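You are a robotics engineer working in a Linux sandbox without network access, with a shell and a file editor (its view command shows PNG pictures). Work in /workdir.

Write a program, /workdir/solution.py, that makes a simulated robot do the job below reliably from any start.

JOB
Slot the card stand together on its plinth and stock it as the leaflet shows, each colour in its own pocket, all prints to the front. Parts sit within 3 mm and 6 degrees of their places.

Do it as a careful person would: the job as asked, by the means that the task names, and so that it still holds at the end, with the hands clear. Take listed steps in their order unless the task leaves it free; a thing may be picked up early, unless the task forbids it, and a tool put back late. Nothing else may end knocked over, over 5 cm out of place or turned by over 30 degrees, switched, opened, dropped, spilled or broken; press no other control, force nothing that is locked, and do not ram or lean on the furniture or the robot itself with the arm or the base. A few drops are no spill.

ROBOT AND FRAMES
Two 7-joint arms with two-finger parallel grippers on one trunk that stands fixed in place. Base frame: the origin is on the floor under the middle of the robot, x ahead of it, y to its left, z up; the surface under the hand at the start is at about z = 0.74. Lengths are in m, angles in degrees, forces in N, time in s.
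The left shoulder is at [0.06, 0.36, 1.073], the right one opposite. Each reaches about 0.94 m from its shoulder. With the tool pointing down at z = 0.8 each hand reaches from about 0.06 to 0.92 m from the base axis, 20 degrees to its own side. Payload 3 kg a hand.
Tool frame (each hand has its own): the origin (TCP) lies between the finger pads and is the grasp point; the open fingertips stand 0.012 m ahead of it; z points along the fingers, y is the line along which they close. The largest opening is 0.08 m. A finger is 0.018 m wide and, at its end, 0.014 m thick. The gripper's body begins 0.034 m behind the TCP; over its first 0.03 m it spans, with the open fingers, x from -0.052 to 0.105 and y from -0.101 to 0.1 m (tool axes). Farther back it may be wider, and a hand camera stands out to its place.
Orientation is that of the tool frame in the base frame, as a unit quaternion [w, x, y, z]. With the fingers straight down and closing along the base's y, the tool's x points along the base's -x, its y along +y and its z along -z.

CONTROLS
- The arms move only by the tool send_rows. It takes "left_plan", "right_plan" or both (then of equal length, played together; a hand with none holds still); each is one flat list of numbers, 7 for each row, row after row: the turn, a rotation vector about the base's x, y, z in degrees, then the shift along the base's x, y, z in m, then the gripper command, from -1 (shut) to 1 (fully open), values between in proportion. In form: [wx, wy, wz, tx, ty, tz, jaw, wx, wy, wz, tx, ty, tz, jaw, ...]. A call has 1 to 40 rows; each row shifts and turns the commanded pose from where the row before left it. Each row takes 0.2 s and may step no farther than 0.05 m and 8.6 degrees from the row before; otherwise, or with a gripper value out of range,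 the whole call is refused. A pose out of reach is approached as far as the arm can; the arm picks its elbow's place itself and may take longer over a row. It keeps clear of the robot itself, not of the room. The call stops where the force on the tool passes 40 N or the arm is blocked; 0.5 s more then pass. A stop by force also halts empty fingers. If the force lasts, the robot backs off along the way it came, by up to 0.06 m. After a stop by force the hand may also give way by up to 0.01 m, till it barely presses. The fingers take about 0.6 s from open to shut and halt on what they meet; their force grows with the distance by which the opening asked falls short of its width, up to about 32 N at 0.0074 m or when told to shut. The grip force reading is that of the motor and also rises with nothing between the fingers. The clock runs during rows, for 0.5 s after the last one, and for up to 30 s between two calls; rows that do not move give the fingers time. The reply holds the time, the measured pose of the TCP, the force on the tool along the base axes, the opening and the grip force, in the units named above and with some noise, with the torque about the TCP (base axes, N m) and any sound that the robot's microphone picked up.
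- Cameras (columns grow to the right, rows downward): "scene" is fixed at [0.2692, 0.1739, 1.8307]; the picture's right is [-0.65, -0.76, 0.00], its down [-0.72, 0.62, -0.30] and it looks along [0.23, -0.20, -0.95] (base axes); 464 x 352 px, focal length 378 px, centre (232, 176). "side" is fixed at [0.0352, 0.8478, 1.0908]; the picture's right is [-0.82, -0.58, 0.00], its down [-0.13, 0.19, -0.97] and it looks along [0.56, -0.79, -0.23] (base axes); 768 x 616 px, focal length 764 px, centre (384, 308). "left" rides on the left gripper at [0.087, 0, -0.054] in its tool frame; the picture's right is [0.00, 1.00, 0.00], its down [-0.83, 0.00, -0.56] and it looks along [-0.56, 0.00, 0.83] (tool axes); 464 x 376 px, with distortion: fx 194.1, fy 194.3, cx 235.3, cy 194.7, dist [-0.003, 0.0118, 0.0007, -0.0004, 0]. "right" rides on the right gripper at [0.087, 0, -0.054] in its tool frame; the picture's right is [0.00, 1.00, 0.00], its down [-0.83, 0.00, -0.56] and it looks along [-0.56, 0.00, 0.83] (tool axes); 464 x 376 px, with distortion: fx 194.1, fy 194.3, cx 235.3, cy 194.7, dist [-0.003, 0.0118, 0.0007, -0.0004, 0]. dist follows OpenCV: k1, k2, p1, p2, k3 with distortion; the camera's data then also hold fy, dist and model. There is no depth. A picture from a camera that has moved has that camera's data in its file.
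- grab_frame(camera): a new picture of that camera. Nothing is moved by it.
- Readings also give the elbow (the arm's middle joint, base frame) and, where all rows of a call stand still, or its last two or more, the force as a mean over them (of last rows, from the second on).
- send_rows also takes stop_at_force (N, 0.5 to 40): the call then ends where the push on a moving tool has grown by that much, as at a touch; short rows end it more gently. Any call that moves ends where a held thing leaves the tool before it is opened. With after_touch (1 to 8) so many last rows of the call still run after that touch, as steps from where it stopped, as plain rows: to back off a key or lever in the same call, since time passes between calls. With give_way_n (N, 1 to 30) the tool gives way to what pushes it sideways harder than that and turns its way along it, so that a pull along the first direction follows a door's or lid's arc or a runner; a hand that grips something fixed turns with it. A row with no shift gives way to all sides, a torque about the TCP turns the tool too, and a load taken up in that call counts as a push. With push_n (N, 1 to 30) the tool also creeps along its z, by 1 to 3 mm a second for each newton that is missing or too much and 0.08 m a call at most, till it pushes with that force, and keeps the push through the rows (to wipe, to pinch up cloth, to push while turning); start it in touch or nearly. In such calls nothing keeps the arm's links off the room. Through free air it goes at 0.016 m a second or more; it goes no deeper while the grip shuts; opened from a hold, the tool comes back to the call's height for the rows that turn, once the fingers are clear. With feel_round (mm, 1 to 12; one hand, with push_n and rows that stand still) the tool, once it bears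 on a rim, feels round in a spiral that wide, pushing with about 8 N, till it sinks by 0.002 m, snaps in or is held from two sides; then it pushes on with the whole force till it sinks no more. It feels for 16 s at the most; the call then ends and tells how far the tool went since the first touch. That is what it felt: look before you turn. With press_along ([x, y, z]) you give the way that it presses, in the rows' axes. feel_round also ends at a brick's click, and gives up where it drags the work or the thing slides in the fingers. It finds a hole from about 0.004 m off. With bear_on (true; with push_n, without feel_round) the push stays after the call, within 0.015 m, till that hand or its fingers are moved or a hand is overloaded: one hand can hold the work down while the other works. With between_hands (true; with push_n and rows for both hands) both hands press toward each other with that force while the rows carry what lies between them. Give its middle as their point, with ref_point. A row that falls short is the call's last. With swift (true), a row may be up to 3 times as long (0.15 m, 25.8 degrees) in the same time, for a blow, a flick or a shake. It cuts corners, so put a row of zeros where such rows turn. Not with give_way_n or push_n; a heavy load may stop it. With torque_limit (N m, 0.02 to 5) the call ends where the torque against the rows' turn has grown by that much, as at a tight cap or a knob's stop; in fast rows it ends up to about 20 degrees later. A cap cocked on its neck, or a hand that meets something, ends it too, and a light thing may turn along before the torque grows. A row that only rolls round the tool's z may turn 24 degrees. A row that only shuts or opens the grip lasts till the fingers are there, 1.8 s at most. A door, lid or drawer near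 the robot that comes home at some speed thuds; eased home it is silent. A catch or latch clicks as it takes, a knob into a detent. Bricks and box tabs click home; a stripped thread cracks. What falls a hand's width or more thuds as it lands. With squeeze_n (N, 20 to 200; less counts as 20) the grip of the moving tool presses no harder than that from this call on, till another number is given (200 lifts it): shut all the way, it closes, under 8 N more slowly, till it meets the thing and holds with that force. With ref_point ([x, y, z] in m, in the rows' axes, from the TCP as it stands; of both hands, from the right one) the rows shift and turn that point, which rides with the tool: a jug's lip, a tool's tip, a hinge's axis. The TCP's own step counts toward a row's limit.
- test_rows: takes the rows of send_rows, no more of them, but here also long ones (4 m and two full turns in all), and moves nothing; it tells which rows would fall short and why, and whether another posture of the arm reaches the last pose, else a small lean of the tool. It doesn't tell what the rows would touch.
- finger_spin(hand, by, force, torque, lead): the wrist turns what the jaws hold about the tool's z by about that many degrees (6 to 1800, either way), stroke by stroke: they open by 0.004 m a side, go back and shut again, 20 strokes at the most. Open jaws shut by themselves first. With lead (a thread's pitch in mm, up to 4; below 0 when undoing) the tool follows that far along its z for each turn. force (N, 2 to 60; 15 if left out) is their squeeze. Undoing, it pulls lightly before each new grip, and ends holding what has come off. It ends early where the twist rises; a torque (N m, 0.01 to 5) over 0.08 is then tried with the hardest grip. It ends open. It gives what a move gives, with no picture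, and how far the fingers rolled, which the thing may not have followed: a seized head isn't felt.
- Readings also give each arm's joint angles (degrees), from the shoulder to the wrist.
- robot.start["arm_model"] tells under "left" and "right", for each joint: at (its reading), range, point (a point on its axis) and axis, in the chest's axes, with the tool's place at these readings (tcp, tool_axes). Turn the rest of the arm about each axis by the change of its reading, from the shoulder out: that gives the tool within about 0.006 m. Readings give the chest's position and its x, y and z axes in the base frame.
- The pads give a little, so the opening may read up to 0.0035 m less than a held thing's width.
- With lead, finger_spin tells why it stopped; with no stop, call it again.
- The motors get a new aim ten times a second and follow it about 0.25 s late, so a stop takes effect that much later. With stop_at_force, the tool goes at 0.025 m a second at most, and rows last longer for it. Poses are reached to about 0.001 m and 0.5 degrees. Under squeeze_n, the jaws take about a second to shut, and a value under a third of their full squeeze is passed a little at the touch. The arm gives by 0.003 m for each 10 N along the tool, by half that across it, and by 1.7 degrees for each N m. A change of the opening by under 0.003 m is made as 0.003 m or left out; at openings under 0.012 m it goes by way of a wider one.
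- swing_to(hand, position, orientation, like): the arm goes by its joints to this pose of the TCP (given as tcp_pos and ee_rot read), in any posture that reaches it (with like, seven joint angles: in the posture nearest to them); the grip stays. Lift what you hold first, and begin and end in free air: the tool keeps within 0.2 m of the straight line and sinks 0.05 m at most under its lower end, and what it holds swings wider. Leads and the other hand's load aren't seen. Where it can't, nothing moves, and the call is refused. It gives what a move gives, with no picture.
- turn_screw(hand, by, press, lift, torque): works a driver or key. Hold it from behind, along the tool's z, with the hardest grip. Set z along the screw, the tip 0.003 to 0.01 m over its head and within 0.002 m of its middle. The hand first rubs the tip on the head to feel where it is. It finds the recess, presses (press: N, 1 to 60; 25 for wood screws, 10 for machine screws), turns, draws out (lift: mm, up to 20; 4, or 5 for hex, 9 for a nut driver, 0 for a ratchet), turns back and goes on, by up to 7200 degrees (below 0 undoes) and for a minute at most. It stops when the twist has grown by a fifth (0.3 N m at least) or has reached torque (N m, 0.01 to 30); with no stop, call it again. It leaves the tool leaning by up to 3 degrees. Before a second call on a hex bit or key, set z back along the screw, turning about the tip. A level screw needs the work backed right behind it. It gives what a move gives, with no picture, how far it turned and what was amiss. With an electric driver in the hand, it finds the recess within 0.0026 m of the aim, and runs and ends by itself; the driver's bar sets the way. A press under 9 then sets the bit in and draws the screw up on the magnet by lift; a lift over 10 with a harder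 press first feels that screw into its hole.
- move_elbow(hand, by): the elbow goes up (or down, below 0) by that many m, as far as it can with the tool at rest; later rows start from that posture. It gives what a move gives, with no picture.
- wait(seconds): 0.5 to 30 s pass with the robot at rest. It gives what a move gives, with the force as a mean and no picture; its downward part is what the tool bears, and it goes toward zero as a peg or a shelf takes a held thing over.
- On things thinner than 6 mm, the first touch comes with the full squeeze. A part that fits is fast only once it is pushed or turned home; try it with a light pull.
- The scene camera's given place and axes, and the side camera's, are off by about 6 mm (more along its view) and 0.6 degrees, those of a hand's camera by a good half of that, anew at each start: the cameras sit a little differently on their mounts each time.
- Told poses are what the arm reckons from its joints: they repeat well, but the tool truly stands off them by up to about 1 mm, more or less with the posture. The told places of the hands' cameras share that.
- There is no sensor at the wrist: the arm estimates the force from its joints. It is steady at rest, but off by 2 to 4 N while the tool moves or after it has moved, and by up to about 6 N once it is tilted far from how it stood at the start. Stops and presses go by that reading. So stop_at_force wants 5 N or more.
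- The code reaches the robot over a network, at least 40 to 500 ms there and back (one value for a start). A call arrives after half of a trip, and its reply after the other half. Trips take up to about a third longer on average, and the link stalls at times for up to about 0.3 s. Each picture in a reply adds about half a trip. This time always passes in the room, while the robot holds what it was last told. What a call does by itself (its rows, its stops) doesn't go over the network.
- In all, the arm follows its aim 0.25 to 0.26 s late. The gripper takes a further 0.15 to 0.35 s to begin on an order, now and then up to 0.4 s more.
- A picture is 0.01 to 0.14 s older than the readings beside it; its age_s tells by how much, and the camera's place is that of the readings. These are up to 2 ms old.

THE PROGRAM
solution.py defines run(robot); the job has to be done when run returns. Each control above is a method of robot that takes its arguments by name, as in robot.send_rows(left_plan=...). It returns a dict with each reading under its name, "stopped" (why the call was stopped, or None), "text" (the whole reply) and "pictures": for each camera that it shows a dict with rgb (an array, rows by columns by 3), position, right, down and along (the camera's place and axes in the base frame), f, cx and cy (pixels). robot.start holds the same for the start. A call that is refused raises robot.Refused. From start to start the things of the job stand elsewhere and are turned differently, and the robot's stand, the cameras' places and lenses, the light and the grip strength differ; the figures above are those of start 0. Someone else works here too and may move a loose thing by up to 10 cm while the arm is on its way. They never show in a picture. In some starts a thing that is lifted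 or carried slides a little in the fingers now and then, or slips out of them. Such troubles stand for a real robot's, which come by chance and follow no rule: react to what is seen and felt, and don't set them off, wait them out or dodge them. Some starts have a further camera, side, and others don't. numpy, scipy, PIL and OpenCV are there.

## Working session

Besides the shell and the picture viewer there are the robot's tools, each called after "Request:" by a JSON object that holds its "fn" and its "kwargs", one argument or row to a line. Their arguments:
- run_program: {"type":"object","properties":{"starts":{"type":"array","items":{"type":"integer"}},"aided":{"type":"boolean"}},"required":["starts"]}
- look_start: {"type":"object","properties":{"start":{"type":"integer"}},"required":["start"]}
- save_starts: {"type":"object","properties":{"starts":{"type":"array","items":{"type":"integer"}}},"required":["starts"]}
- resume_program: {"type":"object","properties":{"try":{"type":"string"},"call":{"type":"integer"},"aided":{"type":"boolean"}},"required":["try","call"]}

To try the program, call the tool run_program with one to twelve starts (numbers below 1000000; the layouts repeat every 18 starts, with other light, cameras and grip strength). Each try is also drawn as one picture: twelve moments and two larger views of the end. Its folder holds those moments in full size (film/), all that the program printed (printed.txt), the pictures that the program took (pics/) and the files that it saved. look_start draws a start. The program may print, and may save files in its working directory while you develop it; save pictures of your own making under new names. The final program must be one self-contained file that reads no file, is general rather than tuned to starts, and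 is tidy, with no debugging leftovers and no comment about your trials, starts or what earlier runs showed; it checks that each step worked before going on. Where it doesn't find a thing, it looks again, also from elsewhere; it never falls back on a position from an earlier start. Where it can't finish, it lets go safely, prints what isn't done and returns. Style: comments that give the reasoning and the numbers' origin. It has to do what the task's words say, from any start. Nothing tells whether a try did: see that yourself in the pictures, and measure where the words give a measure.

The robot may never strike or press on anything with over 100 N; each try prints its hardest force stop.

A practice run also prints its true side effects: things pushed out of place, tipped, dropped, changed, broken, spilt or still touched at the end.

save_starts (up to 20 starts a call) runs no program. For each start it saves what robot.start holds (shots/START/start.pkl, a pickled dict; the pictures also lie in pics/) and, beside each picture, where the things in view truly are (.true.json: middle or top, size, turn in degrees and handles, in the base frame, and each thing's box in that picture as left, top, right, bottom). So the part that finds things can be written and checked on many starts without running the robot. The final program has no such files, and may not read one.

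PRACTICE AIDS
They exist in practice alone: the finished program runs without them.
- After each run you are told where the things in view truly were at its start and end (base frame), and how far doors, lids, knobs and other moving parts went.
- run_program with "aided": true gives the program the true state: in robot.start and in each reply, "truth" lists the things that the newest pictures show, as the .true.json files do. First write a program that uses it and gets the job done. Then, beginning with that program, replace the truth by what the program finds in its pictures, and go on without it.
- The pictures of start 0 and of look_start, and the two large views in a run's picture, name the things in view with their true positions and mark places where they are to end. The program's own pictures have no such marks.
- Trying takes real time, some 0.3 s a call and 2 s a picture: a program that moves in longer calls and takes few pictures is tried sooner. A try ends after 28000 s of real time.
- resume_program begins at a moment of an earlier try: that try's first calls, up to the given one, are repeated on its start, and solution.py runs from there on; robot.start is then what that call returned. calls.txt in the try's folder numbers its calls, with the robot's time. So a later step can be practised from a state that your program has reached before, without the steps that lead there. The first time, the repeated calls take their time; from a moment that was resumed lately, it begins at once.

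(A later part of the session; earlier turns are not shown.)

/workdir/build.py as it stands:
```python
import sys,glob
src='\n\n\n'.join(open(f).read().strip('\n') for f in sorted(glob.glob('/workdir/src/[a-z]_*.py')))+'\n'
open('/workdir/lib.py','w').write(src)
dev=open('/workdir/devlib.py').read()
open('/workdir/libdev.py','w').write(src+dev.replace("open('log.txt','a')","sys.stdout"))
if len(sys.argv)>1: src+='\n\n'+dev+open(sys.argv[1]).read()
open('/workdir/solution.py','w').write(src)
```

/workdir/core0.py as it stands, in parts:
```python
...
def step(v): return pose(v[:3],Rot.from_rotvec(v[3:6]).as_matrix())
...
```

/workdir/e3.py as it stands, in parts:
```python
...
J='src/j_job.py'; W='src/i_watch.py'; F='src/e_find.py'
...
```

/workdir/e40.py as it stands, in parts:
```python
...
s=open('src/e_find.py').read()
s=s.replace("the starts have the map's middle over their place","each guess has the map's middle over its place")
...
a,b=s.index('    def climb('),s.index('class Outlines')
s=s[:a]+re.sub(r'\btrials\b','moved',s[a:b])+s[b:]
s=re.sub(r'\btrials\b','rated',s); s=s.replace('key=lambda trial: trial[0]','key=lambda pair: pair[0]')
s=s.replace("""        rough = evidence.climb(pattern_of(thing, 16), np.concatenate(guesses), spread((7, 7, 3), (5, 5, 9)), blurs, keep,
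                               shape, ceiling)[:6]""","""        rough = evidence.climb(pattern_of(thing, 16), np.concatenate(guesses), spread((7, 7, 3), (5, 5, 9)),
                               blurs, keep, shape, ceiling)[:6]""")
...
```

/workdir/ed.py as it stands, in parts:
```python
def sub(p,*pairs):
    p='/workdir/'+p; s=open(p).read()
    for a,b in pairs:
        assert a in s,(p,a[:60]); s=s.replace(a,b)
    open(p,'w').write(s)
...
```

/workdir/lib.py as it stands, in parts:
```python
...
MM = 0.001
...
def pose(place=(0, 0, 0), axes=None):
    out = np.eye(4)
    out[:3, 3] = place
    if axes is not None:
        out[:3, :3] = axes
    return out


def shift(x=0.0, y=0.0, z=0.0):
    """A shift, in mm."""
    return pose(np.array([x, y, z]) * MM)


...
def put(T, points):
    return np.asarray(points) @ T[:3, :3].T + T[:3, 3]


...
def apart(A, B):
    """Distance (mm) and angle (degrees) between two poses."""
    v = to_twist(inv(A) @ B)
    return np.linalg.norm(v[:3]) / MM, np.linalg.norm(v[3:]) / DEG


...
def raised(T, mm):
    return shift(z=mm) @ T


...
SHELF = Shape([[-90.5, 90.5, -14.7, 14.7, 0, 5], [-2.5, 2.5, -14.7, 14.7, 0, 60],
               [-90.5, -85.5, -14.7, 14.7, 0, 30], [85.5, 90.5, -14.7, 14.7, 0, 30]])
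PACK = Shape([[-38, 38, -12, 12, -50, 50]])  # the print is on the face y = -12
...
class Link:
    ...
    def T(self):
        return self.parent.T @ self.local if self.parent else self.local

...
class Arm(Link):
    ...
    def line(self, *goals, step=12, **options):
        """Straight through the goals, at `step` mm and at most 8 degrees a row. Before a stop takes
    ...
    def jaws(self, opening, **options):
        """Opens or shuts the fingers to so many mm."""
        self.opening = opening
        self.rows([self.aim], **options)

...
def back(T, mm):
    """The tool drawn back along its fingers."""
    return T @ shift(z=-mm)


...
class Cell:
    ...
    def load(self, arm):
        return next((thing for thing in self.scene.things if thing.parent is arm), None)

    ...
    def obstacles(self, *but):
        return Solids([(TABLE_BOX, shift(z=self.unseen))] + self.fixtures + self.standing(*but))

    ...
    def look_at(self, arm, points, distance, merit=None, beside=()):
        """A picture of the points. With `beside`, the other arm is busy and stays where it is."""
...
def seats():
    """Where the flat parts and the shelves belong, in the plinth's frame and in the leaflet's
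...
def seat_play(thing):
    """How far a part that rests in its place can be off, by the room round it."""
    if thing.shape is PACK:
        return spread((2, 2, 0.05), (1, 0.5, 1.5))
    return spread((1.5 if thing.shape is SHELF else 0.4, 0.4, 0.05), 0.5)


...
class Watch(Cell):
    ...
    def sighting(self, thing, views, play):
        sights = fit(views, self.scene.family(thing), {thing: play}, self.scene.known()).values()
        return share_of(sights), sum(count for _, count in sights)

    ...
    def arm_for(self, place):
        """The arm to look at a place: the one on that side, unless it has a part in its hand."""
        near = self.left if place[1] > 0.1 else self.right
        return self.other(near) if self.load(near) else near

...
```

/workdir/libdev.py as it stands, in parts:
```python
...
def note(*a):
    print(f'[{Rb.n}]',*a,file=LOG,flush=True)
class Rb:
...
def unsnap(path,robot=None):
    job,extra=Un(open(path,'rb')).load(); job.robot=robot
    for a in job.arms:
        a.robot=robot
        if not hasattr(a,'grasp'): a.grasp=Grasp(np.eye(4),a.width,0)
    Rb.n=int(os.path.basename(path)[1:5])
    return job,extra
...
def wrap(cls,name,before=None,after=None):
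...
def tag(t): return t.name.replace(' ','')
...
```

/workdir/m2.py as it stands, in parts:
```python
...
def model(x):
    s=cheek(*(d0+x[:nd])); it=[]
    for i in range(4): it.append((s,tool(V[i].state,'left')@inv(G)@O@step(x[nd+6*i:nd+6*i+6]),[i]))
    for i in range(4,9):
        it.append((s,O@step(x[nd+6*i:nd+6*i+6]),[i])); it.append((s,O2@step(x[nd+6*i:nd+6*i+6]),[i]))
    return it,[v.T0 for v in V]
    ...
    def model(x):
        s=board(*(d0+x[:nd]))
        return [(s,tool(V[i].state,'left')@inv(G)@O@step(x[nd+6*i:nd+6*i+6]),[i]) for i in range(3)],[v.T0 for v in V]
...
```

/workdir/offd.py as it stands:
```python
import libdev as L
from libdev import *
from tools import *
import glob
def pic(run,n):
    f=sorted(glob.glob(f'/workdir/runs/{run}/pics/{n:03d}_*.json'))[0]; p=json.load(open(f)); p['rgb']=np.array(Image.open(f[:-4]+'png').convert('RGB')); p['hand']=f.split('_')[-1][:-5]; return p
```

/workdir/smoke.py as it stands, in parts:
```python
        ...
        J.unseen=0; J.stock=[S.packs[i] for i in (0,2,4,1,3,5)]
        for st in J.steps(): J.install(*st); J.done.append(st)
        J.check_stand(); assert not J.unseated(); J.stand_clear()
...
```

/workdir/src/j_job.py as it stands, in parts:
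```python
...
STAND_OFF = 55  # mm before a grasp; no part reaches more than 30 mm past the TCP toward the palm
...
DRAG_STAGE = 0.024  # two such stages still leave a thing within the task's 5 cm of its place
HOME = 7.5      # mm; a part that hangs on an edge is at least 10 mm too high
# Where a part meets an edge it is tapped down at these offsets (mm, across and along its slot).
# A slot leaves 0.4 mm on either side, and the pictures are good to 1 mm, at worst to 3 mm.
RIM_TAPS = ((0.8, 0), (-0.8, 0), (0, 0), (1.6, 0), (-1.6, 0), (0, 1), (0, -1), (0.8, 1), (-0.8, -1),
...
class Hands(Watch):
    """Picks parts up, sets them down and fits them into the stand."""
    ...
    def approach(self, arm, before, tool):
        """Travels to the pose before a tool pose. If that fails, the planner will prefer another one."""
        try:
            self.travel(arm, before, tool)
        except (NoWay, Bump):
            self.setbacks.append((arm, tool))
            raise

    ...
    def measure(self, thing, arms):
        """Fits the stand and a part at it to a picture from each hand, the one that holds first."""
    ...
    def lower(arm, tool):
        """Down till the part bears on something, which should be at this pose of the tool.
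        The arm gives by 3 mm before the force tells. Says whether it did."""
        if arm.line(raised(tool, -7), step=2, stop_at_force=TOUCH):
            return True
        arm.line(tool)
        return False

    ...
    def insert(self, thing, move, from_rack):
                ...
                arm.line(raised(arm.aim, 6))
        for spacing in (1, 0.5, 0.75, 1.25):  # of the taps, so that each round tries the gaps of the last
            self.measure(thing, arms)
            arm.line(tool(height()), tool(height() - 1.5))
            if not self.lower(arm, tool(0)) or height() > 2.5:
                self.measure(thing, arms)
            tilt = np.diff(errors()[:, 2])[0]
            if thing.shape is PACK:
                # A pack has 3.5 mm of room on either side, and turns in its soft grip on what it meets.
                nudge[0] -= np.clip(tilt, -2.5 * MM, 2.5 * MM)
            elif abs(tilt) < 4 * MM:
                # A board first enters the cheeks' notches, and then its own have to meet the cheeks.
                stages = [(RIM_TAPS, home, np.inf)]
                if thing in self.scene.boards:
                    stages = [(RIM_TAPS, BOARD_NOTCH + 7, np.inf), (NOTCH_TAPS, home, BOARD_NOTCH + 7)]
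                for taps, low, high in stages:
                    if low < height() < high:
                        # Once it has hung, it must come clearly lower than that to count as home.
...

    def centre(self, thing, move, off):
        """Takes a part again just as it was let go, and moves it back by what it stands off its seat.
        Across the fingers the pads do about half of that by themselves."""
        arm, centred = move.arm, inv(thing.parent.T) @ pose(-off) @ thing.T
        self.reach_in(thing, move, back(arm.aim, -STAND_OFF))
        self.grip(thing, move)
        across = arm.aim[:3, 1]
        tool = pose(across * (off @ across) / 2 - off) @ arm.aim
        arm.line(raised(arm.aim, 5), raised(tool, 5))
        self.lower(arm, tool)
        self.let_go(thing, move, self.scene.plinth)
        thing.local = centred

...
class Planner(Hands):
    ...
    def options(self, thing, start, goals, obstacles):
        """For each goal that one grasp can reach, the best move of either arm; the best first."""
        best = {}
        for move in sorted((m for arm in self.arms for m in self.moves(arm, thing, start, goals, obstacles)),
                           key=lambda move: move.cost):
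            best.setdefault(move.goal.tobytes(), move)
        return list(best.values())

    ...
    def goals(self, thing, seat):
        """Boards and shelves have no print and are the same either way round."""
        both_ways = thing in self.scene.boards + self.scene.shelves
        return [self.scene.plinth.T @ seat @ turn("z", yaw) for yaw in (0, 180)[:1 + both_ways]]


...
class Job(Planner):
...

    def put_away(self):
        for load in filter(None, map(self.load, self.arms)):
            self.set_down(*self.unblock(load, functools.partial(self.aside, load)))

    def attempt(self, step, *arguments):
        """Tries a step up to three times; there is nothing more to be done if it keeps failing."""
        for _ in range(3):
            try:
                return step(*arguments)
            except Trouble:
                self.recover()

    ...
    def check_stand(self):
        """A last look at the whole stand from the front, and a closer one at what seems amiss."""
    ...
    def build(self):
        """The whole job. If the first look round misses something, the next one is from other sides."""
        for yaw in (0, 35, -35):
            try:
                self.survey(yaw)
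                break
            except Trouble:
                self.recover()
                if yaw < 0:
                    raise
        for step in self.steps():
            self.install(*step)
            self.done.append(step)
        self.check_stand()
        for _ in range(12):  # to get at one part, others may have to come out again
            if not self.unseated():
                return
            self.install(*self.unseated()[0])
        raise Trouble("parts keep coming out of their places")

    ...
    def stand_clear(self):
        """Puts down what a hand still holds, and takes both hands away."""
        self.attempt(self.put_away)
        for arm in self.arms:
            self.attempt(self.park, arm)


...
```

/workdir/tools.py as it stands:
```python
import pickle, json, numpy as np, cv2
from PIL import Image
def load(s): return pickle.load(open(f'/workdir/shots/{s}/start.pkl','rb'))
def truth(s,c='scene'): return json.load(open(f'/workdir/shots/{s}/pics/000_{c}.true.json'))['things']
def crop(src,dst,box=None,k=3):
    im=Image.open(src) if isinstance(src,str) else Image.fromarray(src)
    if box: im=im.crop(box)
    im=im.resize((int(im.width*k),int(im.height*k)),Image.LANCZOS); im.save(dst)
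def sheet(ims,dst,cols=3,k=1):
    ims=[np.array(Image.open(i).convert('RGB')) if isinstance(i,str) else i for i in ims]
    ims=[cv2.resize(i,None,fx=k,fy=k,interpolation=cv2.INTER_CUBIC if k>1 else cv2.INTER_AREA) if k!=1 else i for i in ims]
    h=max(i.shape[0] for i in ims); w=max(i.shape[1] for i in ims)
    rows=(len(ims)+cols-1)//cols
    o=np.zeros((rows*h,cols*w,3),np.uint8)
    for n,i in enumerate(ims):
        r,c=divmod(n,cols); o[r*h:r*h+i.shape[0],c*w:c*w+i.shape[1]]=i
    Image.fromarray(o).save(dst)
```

View /workdir/v/a.png

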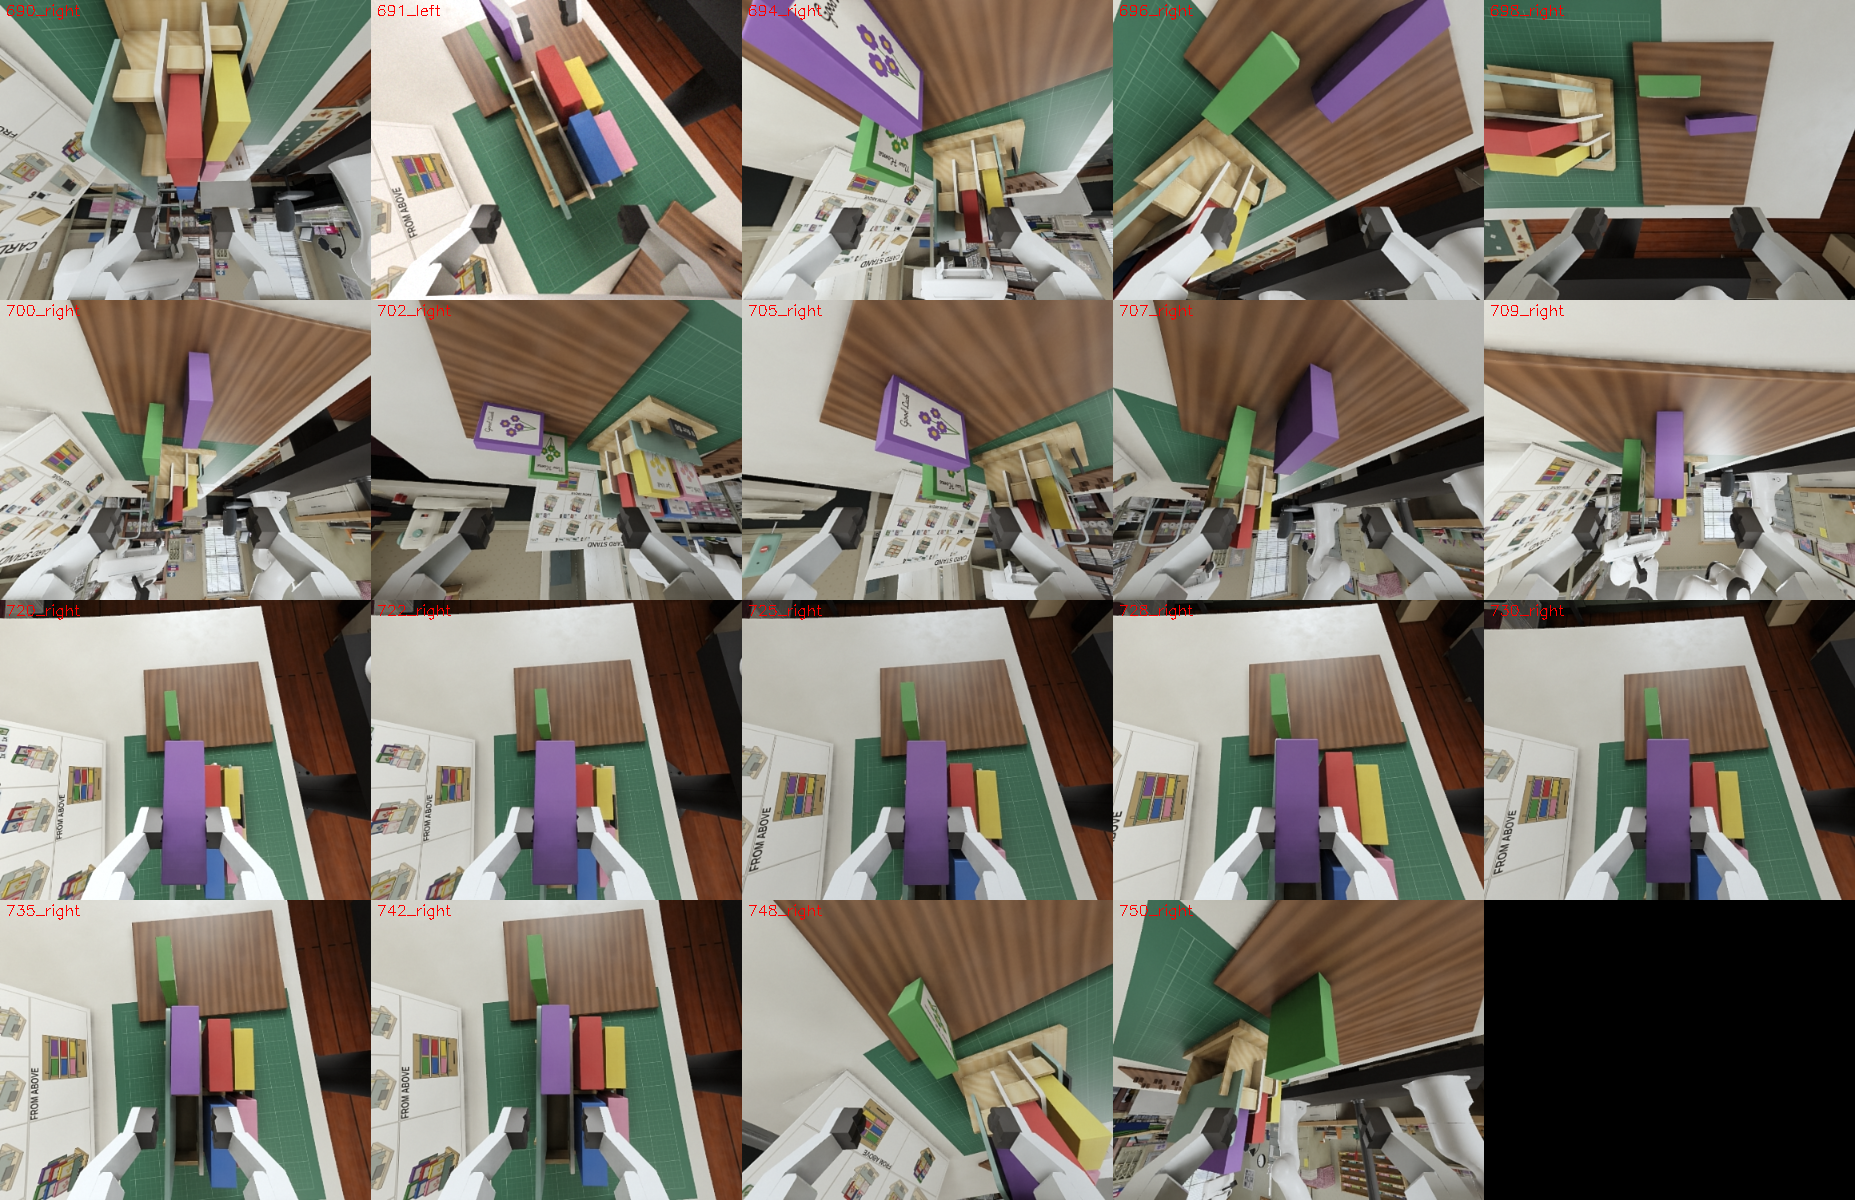

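```bash
cd /workdir && cat rs.py x8.py && cat > t41.py <<'EOF'
from offd import *
import sys
L.note=lambda *a:None
for d in sorted(glob.glob('/workdir/runs/061_start*'))[int(sys.argv[1])::2]:
    last={}
    for f in sorted(glob.glob(d+'/s*_m_*pack.pkl')): last[f.split('_m_')[1]]=f
    out=[]
    for k,f in sorted(last.items(),key=lambda kv:kv[1]):
        job,V=unsnap(f); S=job.scene
        pack=next(p for p in S.packs if tag(p)+'.pkl'==k)
        shelf=min(S.shelves,key=lambda s:abs(s.local[1,3]-pack.local[1,3])); L0=shelf.local.copy(); L0[0,3]=0
        r=[]
        for x in (0,5,-5):
            shelf.local=shift(x)@L0; s,c=job.sighting(shelf,V,seat_play(shelf)); r.append((shelf.local[0,3]/MM,s,c))
        out.append('%d:%4.1f %.2f/%3d(%.2f)'%(len(V),*r[0],max(r[1][1],r[2][1])))
    print(d[-3:],' | '.join(out),flush=True)
EOF
(python t41.py 0 > v/p0.txt 2>&1 & python t41.py 1 > v/p1.txt 2>&1; wait); sort v/p0.txt v/p1.txt
```

```text
from offd import *
import sys,json
M=json.load(open('resume.json')) if os.path.exists('resume.json') else {}
for a in sys.argv[1:]:
    f=glob.glob(f'/workdir/runs/{a}*.pkl')[0]; J,_=unsnap(f); t=J.readings['time_s']; M[str(t)]=f
    print(f[14:],t,[l.strip() for l in open(os.path.dirname(f)+'/calls.txt') if f' {t} s' in l])
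json.dump(M,open('resume.json','w'))
import json
def run(robot):
    M=json.load(open('/workdir/resume.json')); f=M[min(M,key=lambda t:abs(float(t)-robot.start['time_s']))]
    rb=Rb(robot); J,_=unsnap(f,rb); J.readings.update(robot.start); S=J.scene; J.setbacks=[]
    for t in S.things:
        for k in('seat','last'): t.__dict__.setdefault(k,None)
    if getattr(S,'table',None) is None:
        import glob; J0,V0=unsnap(glob.glob(os.path.dirname(f)+'/s*_survey.pkl')[0]); J0.scene.find_table(V0); S.table=J0.scene.table; Rb.n=int(os.path.basename(f)[1:5])
    t=[t for t in S.things if tag(t)==f[:-4].split('_')[-1]][0]
    try: J.install(t,J.cur); note('DONE',t.name)
    except Exception as e: note(traceback.format_exc()); print('EXC',repr(e)[:100])
    snap(J,'after')
    J.stand_clear()
156 2: 1.3 0.85/ 86(0.83) | 2: 1.0 0.86/ 28(0.88) | 2:-1.5 0.94/ 67(0.94) | 2:-1.1 1.00/ 18(1.00) | 2:-0.5 0.84/ 94(0.76) | 2:-0.6 0.87/ 23(0.56)
157 2:-0.1 0.98/ 66(0.78) | 2:-0.1 1.00/ 25(0.69) | 2: 0.2 0.98/ 95(0.88) | 2: 0.2 1.00/ 11(0.68) | 2: 0.5 0.97/ 90(0.87) | 2: 0.2 1.00/ 17(0.94)
158 2: 0.3 0.97/ 64(0.58) | 2: 0.2 1.00/ 17(0.60) | 2:-0.2 0.93/ 69(0.65) | 2:-0.2 1.00/ 15(0.55) | 2:-1.3 0.98/ 66(0.62) | 2:-1.2 0.95/ 39(0.65)
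159 2: 0.3 1.00/ 30(0.90) | 2: 0.5 0.88/ 17(0.89) | 2:-0.9 0.93/ 74(0.81) | 2:-0.7 0.93/ 43(0.71) | 2: 0.1 0.99/ 96(0.84) | 2: 0.1 1.00/ 42(0.73)
160 2:-0.1 0.91/ 92(0.77) | 2: 0.0 0.97/ 29(0.75) | 2:-1.1 0.94/ 89(0.82) | 2:-1.3 0.94/ 31(0.64) | 2:-0.2 0.80/ 87(0.71) | 2:-0.4 0.97/ 37(0.50)
161 2: 0.1 0.89/ 56(0.60) | 2: 0.1 0.89/ 18(0.89) | 2: 1.1 0.99/ 69(0.81) | 2: 1.0 0.93/ 30(0.80) | 2:-0.3 0.99/ 96(0.83) | 2:-0.2 0.95/ 22(0.80)
162 2:-0.2 0.99/ 72(0.91) | 2:-0.2 0.96/ 27(0.76) | 2:-0.3 1.00/ 74(0.76) | 2: 0.2 0.94/ 18(0.62) | 2: 0.4 0.97/ 93(0.85) | 2: 0.1 0.94/ 31(0.86)
163 2:-0.1 0.94/ 49(0.76) | 2: 0.2 1.00/ 17(1.00) | 2: 0.7 0.95/ 88(0.89) | 2: 0.1 1.00/ 32(0.80) | 2:-0.0 1.00/ 88(0.88) | 2:-0.5 0.98/ 41(0.81)
164 2: 0.2 0.95/ 58(0.89) | 2: 0.1 1.00/ 34(0.61) | 2: 0.8 0.99/ 91(0.85) | 2: 0.7 1.00/ 31(0.81) | 2:-0.2 0.97/ 64(0.68) | 2:-0.2 1.00/ 18(0.89)
165 2: 0.2 0.98/ 45(0.88) | 2: 0.1 0.93/ 41(0.66) | 2: 0.4 0.93/ 73(0.63) | 2: 0.3 0.95/ 21(0.62) | 2:-0.5 0.89/ 87(0.75) | 2:-0.5 0.95/ 21(0.69)
166 2:-0.0 0.89/ 71(0.75) | 2:-0.2 0.79/ 19(0.79) | 2: 1.3 0.89/ 94(0.80) | 2: 1.2 0.97/ 33(0.62) | 2: 0.3 1.00/ 62(0.80) | 2: 0.1 0.94/ 18(0.60)
167 2: 0.5 0.91/ 66(0.76) | 2: 0.7 1.00/ 15(0.80) | 2:-0.0 1.00/ 72(0.80) | 2:-0.2 1.00/  7(0.75) | 2: 0.4 0.99/ 90(0.85) | 2: 0.0 1.00/ 25(0.68)
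```

```bash
cd /workdir && cat src/f_arm.py src/h_plan.py
```

```text
# ---------------------------------------------------------------- moving one arm

class Trouble(Exception):
    """A step did not work out; the text says how."""


class NoWay(Trouble):
    """An arm cannot get somewhere; it has touched nothing in trying."""


class Bump(Trouble):
    """An arm has met something that should not have been there."""

    def __init__(self, text, place):
        super().__init__(text)
        self.place = place


class Arm(Link):
    """Keeps the commanded pose of one hand, since rows are steps from that pose."""

    parent = None

    def __init__(self, robot, name, readings):
        self.robot, self.name, self.readings = robot, name, readings
        chest = pose(readings["chest position"], np.array(readings["chest axes"]).T)
        self.model = Kinematics(robot.start["arm_model"][name], chest)
        self.aim = self.tool
        self.opening = round(self.gap)  # asked, in mm
        self.came_from = self.joints    # the posture in which its last way through free air began
        self.grasp = None               # by which it took a part last
        self.lifted = np.zeros(3)       # where "down" was in the tool frame as it took that part
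        self.mount = Mount()

    @property
    def tool(self):
        w, x, y, z = self.readings[self.name + "_ee_rot"]
        return pose(self.readings[self.name + "_tcp_pos"], Rotation.from_quat([x, y, z, w]).as_matrix())

    local = tool

    @property
    def joints(self):
        return np.array(self.readings[self.name + "_joint angles"]) * DEG

    @property
    def gap(self):
        return self.readings[self.name + "_finger_gap"] / MM

    @property
    def holds(self):
        """The pads give, so the opening reads up to 3.5 mm less than the part's width."""
        return -3.5 < self.gap - self.grasp.width < 2

    def rows(self, poses, **options):
        """One row for each pose. Returns whether a touch that was asked for ended them."""
        for first in range(0, len(poses), 40):
            plan, passed = [], [self.aim]
            for T in poses[first:first + 40]:
                # The robot rounds rows to four decimals; the aim follows the rounded steps.
                spin = Rotation.from_matrix(T[:3, :3] @ self.aim[:3, :3].T).as_rotvec(degrees=True).round(4)
                step = (T[:3, 3] - self.aim[:3, 3]).round(4)
                self.aim = pose(self.aim[:3, 3] + step,
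                                Rotation.from_rotvec(spin, degrees=True).as_matrix() @ self.aim[:3, :3])
                passed.append(self.aim)
                plan += [*spin, *step, min(self.opening / 40 - 1, 1)]
            reply = self.robot.send_rows(**{self.name + "_plan": [float(v) for v in plan]}, **options)
            self.readings.update(reply)
            why = reply["stopped"] or ""
            # On hard ground the jolt of a touch can pass the robot's own limit first.
            if "as much as was asked" in why or "passed its limit" in why and "stop_at_force" in options:
                # After a touch the aim lies on the rows' line, after other stops at the tool.
                line = [between(A, B, s) for A, B in zip(passed, passed[1:]) for s in np.linspace(0, 1, 21)]
                on_line = "asked" in why and "line" in why
                self.aim = min(line, key=lambda T: np.hypot(*apart(T, self.tool))) if on_line else self.tool
                return True
            if why or any("out of reach" in key for key in reply):
                self.aim = self.tool
                raise self._trouble(why)
        return False

    def _trouble(self, why):
        if "passed its limit" in (why or "") or "blocked" in (why or ""):
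            return Bump(f"the {self.name} arm has bumped into something", self.tool[:3, 3])
        return Trouble(why.split(";")[0]) if why else NoWay(f"the {self.name} hand cannot get there")

    def line(self, *goals, step=12, **options):
        """Straight through the goals, at `step` mm and at most 8 degrees a row. Before a stop takes
        effect, the force on something rigid rises past 40 N by about 2 N for each mm of the step."""
        poses, here = [], self.aim
        for goal in goals:
            mm, degrees = apart(here, goal)
            count = int(max(mm / step, degrees / min(8, step))) + 1
            poses += [between(here, goal, (i + 1) / count) for i in range(count)]
            here = goal
        return self.rows(poses, **options)

    def jaws(self, opening, **options):
        """Opens or shuts the fingers to so many mm."""
        self.opening = opening
        self.rows([self.aim], **options)

    def swing(self, goal, posture):
        """By the joints to a pose. Says whether the robot took that on."""
        x, y, z, w = Rotation.from_matrix(goal[:3, :3]).as_quat()
        try:
            reply = self.robot.swing_to(hand=self.name, position=goal[:3, 3].tolist(),
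                                        orientation=[float(v) for v in (w, x, y, z)],
                                        like=(posture / DEG).tolist())
        except self.robot.Refused:
            return False
        self.readings.update(reply)
        self.aim = goal
        if reply["stopped"] or max(apart(goal, self.tool)) > 4:
            self.aim = self.tool
            raise self._trouble(reply["stopped"])
        return True
# ---------------------------------------------------------------- choosing grasps

# The tool in the part's frame, the width held (mm), whether that is a pinch of a flat part's edges,
# and how much wider than usual the fingers have to come (mm). A width of 0 stands for a drag.
Grasp = collections.namedtuple("Grasp", "T width cost pinch spare", defaults=(False, 0))
# One grasp from a part's pose to its goal, with the fingers' opening (mm) before it and after it.
Move = collections.namedtuple("Move", "cost arm grasp goal opening release")
STEEP = np.cos(63 * DEG)  # tilted farther from straight down, the wrist comes near the table
MID_AIR = TABLE + 0.3     # a board held here clears the finished stand and the leaflet


def steep_enough(tools):
    """In mid-air the hand may lie level, and a little more."""
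    return -tools[..., 2, 2] > np.where(tools[..., 2, 3] > MID_AIR - 0.07, -0.2, STEEP)


@functools.lru_cache(maxsize=None)
def grasps_for(shape):
    """Ways to hold a part. The fingers close along its x or y axis, and lean about that axis.
    The pads reach 12 mm past the TCP, so a TCP level with an edge still has 12 mm of hold."""
    top = shape.high[2] / MM
    if shape is CHEEK:  # by the third step, the nearest to its middle that the palm allows
        ways = [("x", 5, (0, 36, STEP_TOP[3] - depth), lean, abs(lean) / 20 - depth / 20)
                for depth in (12, 7) for lean in (0, 15, -15, 30, -30)]
    elif shape is SIGN:  # by its ends, as a hand round its faces would foul the boards
        ways = [("x", 70, (0, 0, top - depth), lean, abs(lean) / 60 - depth / 20)
                for depth in (10, 6, 2) for lean in (0, 15, -15, 25, -25, 30, 35, -35, 45, -45)]
        # Set toward the front, the palm clears the front shelf with less lean.
        ways += [("x", 70, (0, -front, top - 10), lean, lean / 60 + front / 8 - 0.5)
                 for front, lean in ((9, 13), (9, 16), (7, 19))]
    elif shape is SHELF:  # by its divider
        ways = [("x", 5, (0, 0, top - depth), lean, abs(lean) / 60 - depth / 20)
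                for depth in (12, 7, 2) for lean in (0, 12, -12, 22, -22, 32, -32)]
    elif shape is PACK:  # by its faces, or else across its 76 mm, which the jaws just clear
        ways = [("y", 24, (x, 0, z), lean, abs(x) / 60 + max(abs(z) - 38, 0) / 25)
                for x in (0, 14, -14, 28, -28) for z in (49.5, 44, 37, 25, 0, -25, -37)
                for lean in range(-165, 181, 15)]
        ways += [("x", 76, (0, y, z), lean, 1 + abs(y) / 12 + abs(z) / 80)
                 for y in (0, 5, -5, 9, -9, 13, -13, 16, -16) for z in (40, 25, 0, -25, -40)
                 for lean in range(-165, 181, 15)]
    else:
        ways = [("y", 5, (x, 0, top - depth), lean, abs(x) / 25 + abs(lean) / 20 - depth / 20)
                for depth in (11, 7, 4, 1, -1) for x in (0, 30, -30, 60, -60, 80, -80) for lean in (0, 15, -15)]
        ways += [("y", 5, (side * 91, 0, top - depth), side * lean, 4 + lean / 30)  # by a corner
                 for depth in (7, 25) for side in (1, -1) for lean in (0, 20, 40, 55)]
        # Whatever edge of a fallen board sticks out will do to hand it over: an end, or the foot.
        ways += [("y", 5, (side * 89, 0, z), side * lean, 6)
                 for z in (9, top / 2) for side in (1, -1) for lean in (70, 90, 110, 135)]
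        ways += [("y", 5, (x, 0, 8), 180 + lean, 6 + abs(x) / 50)
                 for x in (0, 45, -45, 87, -87) for lean in (0, 25, -25)]
    grasps = [Grasp(shift(*point) @ turn(axis, lean) @ turn("z", flip + 90 * (axis == "x")) @ DOWN, width, cost)
              for axis, width, point, lean, cost in ways for flip in (0, 180)]
    room = Solids([(shape.boxes, np.eye(4))]).clearance(PALM, [grasp.T for grasp in grasps])
    return [grasp for grasp, mm in zip(grasps, room / MM) if mm > 4]


@functools.lru_cache(maxsize=None)
def pinches_for(shape):
    """Ways to take a flat part that lies: by two of its edges, the fingertips 2 mm short of its
    underside. A hand that is pitched toward the part's top can then stand it up. Each way has a
    frame whose x axis joins the two edges."""
    ways = []
    if shape is SIGN:
        ways = [(shift(0, 0, 22 + pitch / 5), 70, pitch) for pitch in (0, 30, 38, 45, -30, -45)]
    elif shape is CHEEK:  # between the top riser and the rear edge, or else between a step and the foot
        ways = [(shift(0, 44.45, 80) @ turn("z", 90), 47.1, pitch) for pitch in (0, 30, 38, 45, -30)]
        ways += [(shift(0, y, top / 2) @ turn("z", 90) @ turn("y", 90), top, pitch)
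                 for y, top in ((-30, STEP_TOP[1]), (2, STEP_TOP[2])) for pitch in (0, 30, -30)]
    elif shape is BOARDS[0]:
        ways = [(shift(x, 0, 29) @ turn("y", 90), 58, pitch) for x in (86, -86, 50, -50) for pitch in (0, 25, -25)]
    pinches = [(T @ turn("z", face) @ shift(y=0.5 - 12 * np.cos(pitch * DEG) - 9 * abs(np.sin(pitch * DEG)))
                @ turn("x", 90 - pitch), width, 3, 0) for T, width, pitch in ways for face in (0, 180)]
    if shape in BOARDS:
        # Most boards are too tall for the jaws, but one finger's corner catches in a notch by 3 mm
        # while the other bears on the end. The board then turns a little, and the gap shrinks.
        pinches += [(turn("z", end) @ shift(89.2, 0, 2.5) @ turn("y", -30) @ turn("z", face) @ shift(0, 0.5, 9)
                     @ turn("x", 90 - pitch) @ shift(0, -9, 12), 27.5, 5 + abs(pitch) / 15, 16)
                    for end in (0, 180) for face in (0, 180) for pitch in (0, 14, -14)]
    return [Grasp(T @ turn("z", flip + 90) @ DOWN, width, cost, True, spare)
            for T, width, cost, spare in pinches for flip in (0, 180)]


def seats():
    """Where the flat parts and the shelves belong, in the plinth's frame and in the leaflet's
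    order, and then the six pockets."""
    level = [z - SLOT_DEPTH for z in STEP_TOP[1:4]]
    rows = [CHEEK_Y + (a + b) / 2 for a, b in zip(NOTCH_Y, NOTCH_Y[1:])]
    return ([shift(x, CHEEK_Y, -SLOT_DEPTH) for x in (CHEEK_X, -CHEEK_X)]
            + [shift(0, CHEEK_Y + y, floor - BOARD_NOTCH - SLOT_DEPTH) for y, floor in zip(NOTCH_Y, NOTCH_FLOOR)]
            + [shift(0, y, z) for y, z in zip(rows, level)] + [shift(0, SIGN_Y, -SLOT_DEPTH)]
            + [shift(x, y, z + 55) for y, z in zip(rows, level) for x in (-44, 44)])
```

```bash
cd /workdir && tail -1 runs/065_start182/log.txt; stat -c '%y %n' runs/065_start182/s0*_survey.pkl runs/065_start182/s0390* runs/065_start182/s0646_end.pkl; sed -n 420,470p src/j_job.py; python - <<'EOF'
import pickle
f=open('/workdir/runs/065_start182/truth.pkl','rb'); R=[]
try:
    while 1: R.append(pickle.load(f))
except EOFError: pass
print(len(R)); n,t=R[-3]; print(n,type(t)); 
for x in (t if isinstance(t,list) else t.items()): print(str(x)[:260])
EOF
```

```text
[648] END 1431.9683740139008
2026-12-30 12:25:40.174693372 +0000 runs/065_start182/s0056_survey.pkl
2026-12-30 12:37:08.898722421 +0000 runs/065_start182/s0390_adv_pinkpack.pkl
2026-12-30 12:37:05.732142152 +0000 runs/065_start182/s0390_i_pricesign.pkl
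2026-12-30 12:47:34.511537350 +0000 runs/065_start182/s0646_end.pkl
    def options(self, thing, start, goals, obstacles):
        """For each goal that one grasp can reach, the best move of either arm; the best first."""
        best = {}
        for move in sorted((m for arm in self.arms for m in self.moves(arm, thing, start, goals, obstacles)),
                           key=lambda move: move.cost):
            best.setdefault(move.goal.tobytes(), move)
        return list(best.values())

    def spots(self, thing, margin, brief):
        """Places with much room round them, `margin` inside or outside the tray's edge. The nearer
        to the plinth the better, since both arms reach well there; but where the hands have to work
        a part may stay only for a `brief` stop."""
        scene = self.scene
        places = np.insert(grid(Scene.REGION, 0.015).reshape(-1, 2), 2, TABLE + 0.01, axis=1)
        places = places[scene.on_table(places) > 0.09]
        room = np.minimum(solids_of(scene.known(thing, scene.tray)).to_points(places).min(1),
                          Solids([(WORK_SPACE, scene.plinth.T)]).to_points(places).min(1) + 0.04 + brief)
        inside, far = scene.on_tray(places), np.linalg.norm(places - scene.plinth.T[:3, 3], axis=1)
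        places[:, 2] = TABLE + TRAY.high[2] * (inside > 0)
        score = np.minimum(room, 0.13) + 0.3 * np.minimum(abs(inside), 0.07) + 0.25 * (1 - far)
        score[(abs(inside) < margin) | (room < 0.7 * margin + 0.02)] = 0
        chosen = []
        while len(chosen) < 7 and score.any():
            chosen.append(places[score.argmax()])
            score[np.linalg.norm(places - chosen[-1], axis=1) < 0.11] = 0
        return chosen

    def leaning(self, cheek):
        """A cheek topples from a tilt of 3 degrees, and the jolt of being let go can give it that.
        In these poses it stands on the rack, with its rear post leaning on the end of a board
        (under the rounded corner); a finger can then pass between the boards to its third step."""
        poses = [board.T @ turn("z", end) @ shift(101 + (height - 6) * np.tan(LEAN * DEG), 0, 0.4)
                 @ turn("y", -LEAN) @ turn("z", way) @ shift(y=-59)
                 for board, height in zip(self.scene.boards, BOARD_HEIGHT) if board.parent is self.scene.rack
                 for end in (0, 180) for way in (0, 180)]
        return [T for T in poses if self.obstacles(cheek).clearance(cheek.shape.boxes, raised(T, 8))[0] > 0]

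    def rest_poses(self, thing, turns, brief):
        """Poses for a part to be left in, level and clear of everything."""
        scene, obstacles, poses = self.scene, self.obstacles(thing, self.scene.tray), []
        for rest in resting(thing.shape, *turns):
            leaning = self.leaning(thing) if thing.shape is CHEEK and rest[2, 2] > 0.9 else []
            if leaning:
                poses += leaning
                continue
            margin = max(put(rest, thing.shape.corners)[:, :2].max(0).min() + 0.012, 0.03)
            spots = self.spots(thing, margin, brief)
            if brief and thing in scene.racked and rest[2, 2] < 0.1:  # there may still be room on the plinth
                spots += list(put(scene.plinth.T, np.array([[-25, 0, 0], [25, 0, 0]]) * MM))
            for spot, yaw in itertools.product(spots, range(0, 360, 30)):
                T = pose(spot) @ turn("z", yaw + heading(scene.tray.T)) @ rest
205
635 <class 'list'>
{'name': 'card stand plinth', 'centre': [0.618, -0.041, 0.748], 'size': [0.2, 0.178, 0.016], 'yaw': -95.0, 'tilt': 0, 'foot_top_z': [0.74, 0.756]}
{'name': 'price sign', 'centre': [0.544, -0.034, 0.767], 'size': [0.07, 0.005, 0.044], 'yaw': -95.0, 'tilt': 0, 'foot_top_z': [0.745, 0.789]}
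{'name': 'low cross board', 'centre': [0.575, -0.037, 0.787], 'size': [0.196, 0.005, 0.058], 'yaw': -95.0, 'tilt': 0, 'foot_top_z': [0.758, 0.816]}
{'name': 'cross board', 'centre': [0.611, -0.04, 0.802], 'size': [0.196, 0.005, 0.088], 'yaw': -95.0, 'tilt': 0, 'foot_top_z': [0.758, 0.846]}
{'name': 'cross board', 'centre': [0.646, -0.044, 0.832], 'size': [0.196, 0.005, 0.088], 'yaw': -95.0, 'tilt': 0, 'foot_top_z': [0.788, 0.876]}
{'name': 'tall cross board', 'centre': [0.682, -0.047, 0.867], 'size': [0.196, 0.005, 0.099], 'yaw': -96.0, 'tilt': 0, 'foot_top_z': [0.818, 0.917]}
{'name': 'stepped cheek', 'centre': [0.622, -0.112, 0.799], 'size': [0.136, 0.005, 0.109], 'yaw': -5.0, 'tilt': 0, 'foot_top_z': [0.745, 0.854]}
{'name': 'stepped cheek', 'centre': [0.635, 0.028, 0.799], 'size': [0.136, 0.005, 0.109], 'yaw': -5.0, 'tilt': 0, 'foot_top_z': [0.745, 0.854]}
{'name': 'pocket shelf', 'centre': [0.629, -0.042, 0.842], 'size': [0.181, 0.03, 0.06], 'yaw': 85.0, 'tilt': 0, 'foot_top_z': [0.812, 0.872]}
{'name': 'pocket shelf', 'centre': [0.665, -0.046, 0.872], 'size': [0.181, 0.03, 0.06], 'yaw': -96.0, 'tilt': 0, 'foot_top_z': [0.842, 0.902]}
{'name': 'pocket shelf', 'centre': [0.592, -0.039, 0.812], 'size': [0.181, 0.03, 0.06], 'yaw': -95.0, 'tilt': 0, 'foot_top_z': [0.782, 0.842]}
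{'name': 'note card pack', 'centre': [0.597, 0.004, 0.837], 'size': [0.076, 0.024, 0.1], 'yaw': -97.0, 'tilt': 0, 'foot_top_z': [0.787, 0.887]}
{'name': 'note card pack', 'centre': [0.589, -0.084, 0.837], 'size': [0.076, 0.024, 0.1], 'yaw': -97.0, 'tilt': 0, 'foot_top_z': [0.787, 0.887]}
{'name': 'note card pack', 'centre': [0.634, 0.0, 0.867], 'size': [0.076, 0.024, 0.1], 'yaw': -97.0, 'tilt': 0, 'foot_top_z': [0.817, 0.917]}
{'name': 'note card pack', 'centre': [0.625, -0.086, 0.867], 'size': [0.076, 0.024, 0.1], 'yaw': -96.0, 'tilt': 0, 'foot_top_z': [0.817, 0.917]}
{'name': 'note card pack', 'centre': [0.668, -0.003, 0.897], 'size': [0.076, 0.024, 0.1], 'yaw': -96.0, 'tilt': 0, 'foot_top_z': [0.847, 0.947]}
```

```bash
cd /workdir && cmp solution.py final_e42.py && echo "solution = e42" && diff -rq src src_bak17; ls e43.py 2>/dev/null; cat ed.py; grep -n "self.measure(\|self.centre(" src/*.py
```

```text
solution = e42
def sub(p,*pairs):
    p='/workdir/'+p; s=open(p).read()
    for a,b in pairs:
        assert a in s,(p,a[:60]); s=s.replace(a,b)
    open(p,'w').write(s)
def cut(p,a,b,new):
    p='/workdir/'+p; s=open(p).read(); i=s.index(a); j=s.index(b,i) if b else len(s); open(p,'w').write(s[:i]+new+s[j:])
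src/j_job.py:238:        self.measure(thing, arms)
src/j_job.py:247:            self.measure(thing, arms)
src/j_job.py:250:                self.measure(thing, arms)
src/j_job.py:274:        views = self.measure(thing, arms)
src/j_job.py:279:            self.centre(thing, move, off)
src/j_job.py:280:            views = self.measure(thing, arms)
```

```bash
cd /workdir && cat > e43.py <<'EOF'
from ed import *
sub('src/j_job.py',
("""HOME = 7.5      # mm; a part that hangs on an edge is at least 10 mm too high
""","""HOME = 7.5      # mm; a part that hangs on an edge is at least 10 mm too high
POCKET_ROOM = 3.5  # mm on either side of a pack of 76 mm in its pocket of 83 mm
"""),
("""                # A pack has 3.5 mm of room on either side, and turns in its soft grip on what it meets.
""","""                # A pack has room on either side, and turns in its soft grip on what it meets.
"""),
('''    def centre(self, thing, move, off):
        """Takes a part again just as it was let go, and moves it back by what it stands off its seat.
        Across the fingers the pads do about half of that by themselves."""
''','''    def centre(self, thing, move, off, detour=(0, 0, 0)):
        """Takes the part before the hand, and moves it back by what it stands off its seat, if need be
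        by a detour. Across the fingers the pads do about half of that by themselves."""
'''),
("""        arm.line(raised(arm.aim, 5), raised(tool, 5))
        self.lower(arm, tool)
""","""        arm.line(raised(arm.aim, 5), raised(pose(detour) @ tool, 5))
        if np.any(detour):
            arm.line(raised(tool, 5))
        self.lower(arm, tool)
"""),
('''    def put_away(self):
''','''    def shelf_offset(self, shelf):
        """How far (mm) a shelf stands off along its step. Under its packs only its ends show."""
        plinth = self.scene.plinth
        arm = self.arm_for(plinth.T[:3, 3])
        end = np.sign(shelf.T[1, 0] * arm.model.side)
        marks = put(shelf.T, np.array([[91 * end, y, z] for y in (-12, 12) for z in (3, 31)]) * MM)
        self.look_at(arm, marks, 0.15, lambda d: -2 * abs(d @ shelf.T[:3, 0] * end - 0.5))
        self.measure(shelf, [arm])
        return shelf.local[0, 3] / MM

    def mind_shelf(self, pack, seat):
        """A pack that rubs on its way in takes the shelf along, and is then made to push it back.
        Moved past its seat by its room in the pocket, it leaves the shelf just where that belongs."""
        plinth = self.scene.plinth
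        shelf = min(self.scene.shelves, key=lambda shelf: apart(shelf.T, pack.T)[0])
        offset = self.shelf_offset(shelf)
        for more in (0, 0.5, 1):  # mm, for what the pack may give in the fingers
            moves = abs(offset) > 2 and self.options(pack, pack.T, self.goals(pack, seat), self.obstacles(pack))
            if not moves:
                return
            move, tool = moves[0], pack.T @ moves[0].grasp.T
            self.approach(move.arm, back(tool, STAND_OFF), tool)
            move.arm.jaws(move.opening)
            self.centre(pack, move, (pack.T - move.goal)[:3, 3] * [1, 1, 0],
                        plinth.T[:3, 0] * -np.sign(offset) * (POCKET_ROOM + more) * MM)
            self.measure(pack, [move.arm])
            offset = self.shelf_offset(shelf)

    def put_away(self):
'''),
("""            self.done.append(step)
        self.check_stand()
""","""            self.done.append(step)
            if step[0].shape is PACK:
                self.attempt(self.mind_shelf, *step)
        self.check_stand()
"""),
)
EOF
python e43.py && cat > x21.py <<'EOF'
import json, random
def true_x(s,t):
    P=s.scene.plinth.T; tr=Rb.truth or []
    ref=[np.array(x['centre'])@P[:3,0] for x in tr if 'board' in x['name'] or 'plinth' in x['name']]
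    me=put(t.T,t.shape.middle); c=[np.array(x['centre']) for x in tr if ('shelf' if t.shape is SHELF else 'pack') in x['name'] and np.linalg.norm(np.array(x['centre'])-me)<.015]
    return round((c[0]@P[:3,0]-np.mean(ref))*1e3,1) if c and ref else None
def _so(s,r,t):
    x=true_x(s,t); note('  SHELFX',t.name,'seen %.1f'%r,'true',x,'packs',[(p.colour,round(p.local[0,3]*1e3,1),true_x(s,p)) for p in s.scene.packs if p.parent is s.scene.plinth and abs(p.local[1,3]-t.local[1,3])<.01])
wrap(Job,'shelf_offset',after=_so); wrap(Job,'mind_shelf',before=lambda s,p,seat:note('MIND',p.name))
_lg=Hands.let_go; FORCED={}
def let_go(s,thing,move,base):
    if FORCE and thing.shape is PACK and base is s.scene.plinth and thing.name not in FORCED:
        rng=random.Random(int(s.readings['time_s']*10)); d=FORCED[thing.name]=rng.choice([3,4,5,6,7]); sg=rng.choice([1,-1]); a=move.arm; T=a.aim; x=base.T[:3,0]*sg*MM
        note('  FORCE',thing.name,sg*d)
        a.line(raised(T,4)); a.line(raised(pose(x*(3.5+d))@T,4),step=2); T=pose(x*max(d-3.5,0))@T; a.line(raised(T,4)); s.lower(a,T)
    return _lg(s,thing,move,base)
Hands.let_go=let_go; FORCE=True
_run=run
def run(robot):
    t0=time.time()
    if robot.start['time_s']<1:
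        try: _run(Rb(robot))
        except Exception as e: note(traceback.format_exc()); print('EXC',repr(e)[:100])
    else:
        M=json.load(open('/workdir/resume.json')); f=M[min(M,key=lambda t:abs(float(t)-robot.start['time_s']))]
        rb=Rb(robot); J,_=unsnap(f,rb); J.readings.update(robot.start); J.setbacks=[]; J.survey=lambda yaw:None
        places=seats(); have=[t for t,_ in J.done]
        J.steps=lambda:((p,places[10+i]) for i,p in enumerate(J.stock) if p not in have)
        try: J.build(); print('built')
        except Exception as e: note(traceback.format_exc()); print('EXC',repr(e)[:100])
        J.stand_clear()
    note('END',time.time()-t0)
EOF
python build.py x21.py && python rs.py 065_start182/s0390_adv && sed -i 's/for st in J.steps(): J.install(\*st); J.done.append(st)/for st in J.steps():\n            J.install(*st); J.done.append(st)\n            if st[0].shape is PACK: J.mind_shelf(*st)/' smoke.py && timeout 500 python smoke.py "[0]" 2>&1 | tail -5
```

```text
065_start182/s0390_adv_pinkpack.pkl 709.8 ['389 709.8 s swing_to']
0 ok 394 calls [] [] 90
```

Request:
{"fn": "resume_program", "kwargs": {
  "try": "065_start182",
  "call": 389,
  "aided": true
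}}

```text
start 182: the program ran to its end; ended at 721 s after 4 calls; force stops 0; side effects: none; picture: runs/066_start182/film.png
truly, at the start (base frame, m): card stand plinth middle [0.618, -0.04, 0.748], turned -95.0 degrees; price sign middle [0.48, 0.283, 0.77], turned -70.0 degrees; low cross board middle [0.522, 0.298, 0.777], turned -70.0 degrees; cross board middle [0.564, 0.314, 0.792], turned -70.0 degrees; cross board middle [0.607, 0.329, 0.792], turned -70.0 degrees; tall cross board middle [0.649, 0.344, 0.797], turned -70.0 degrees; stepped cheek middle [0.691, 0.359, 0.802], turned -70.0 degrees; stepped cheek middle [0.734, 0.374, 0.802], turned -70.0 degrees; pocket shelf middle [0.455, -0.375, 0.778], turned -86.0 degrees; pocket shelf middle [0.504, -0.31, 0.778], turned -90.0 degrees; pocket shelf middle [0.572, -0.337, 0.778], turned -94.0 degrees; note card pack middle [0.796, -0.441, 0.79], turned -54.0 degrees; note card pack middle [0.804, -0.347, 0.79], turned 29.0 degrees; note card pack middle [0.622, -0.366, 0.798], turned -90.0 degrees; note card pack middle [0.813, -0.219, 0.768], turned 50.0 degrees; note card pack middle [0.678, -0.254, 0.798], turned -90.0 degrees
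truly, at the end (base frame, m): card stand plinth middle [0.618, -0.041, 0.748], turned -95.0 degrees; price sign middle [0.544, -0.034, 0.767], turned -95.0 degrees; low cross board middle [0.574, -0.037, 0.787], turned -95.0 degrees; cross board middle [0.61, -0.04, 0.802], turned -95.0 degrees; cross board middle [0.646, -0.044, 0.832], turned -95.0 degrees; tall cross board middle [0.682, -0.047, 0.867], turned -96.0 degrees; stepped cheek middle [0.622, -0.112, 0.799], turned -5.0 degrees; stepped cheek middle [0.635, 0.028, 0.799], turned -5.0 degrees; pocket shelf middle [0.629, -0.042, 0.842], turned 85.0 degrees; pocket shelf middle [0.665, -0.046, 0.872], turned -96.0 degrees; pocket shelf middle [0.592, -0.039, 0.812], turned -95.0 degrees; note card pack middle [0.796, -0.441, 0.79], turned -54.0 degrees; note card pack middle [0.804, -0.347, 0.79], turned 29.0 degrees; note card pack middle [0.622, -0.366, 0.798], turned -90.0 degrees; note card pack middle [0.813, -0.219, 0.768], turned 50.0 degrees; note card pack middle [0.678, -0.254, 0.798], turned -90.0 degrees
EXC AttributeError("Can't get local object 'run.<locals>.<lambda>'")
```

```bash
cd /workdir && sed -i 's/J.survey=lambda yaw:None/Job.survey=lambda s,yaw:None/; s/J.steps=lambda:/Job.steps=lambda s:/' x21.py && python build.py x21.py
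```

```text
(no output)
```

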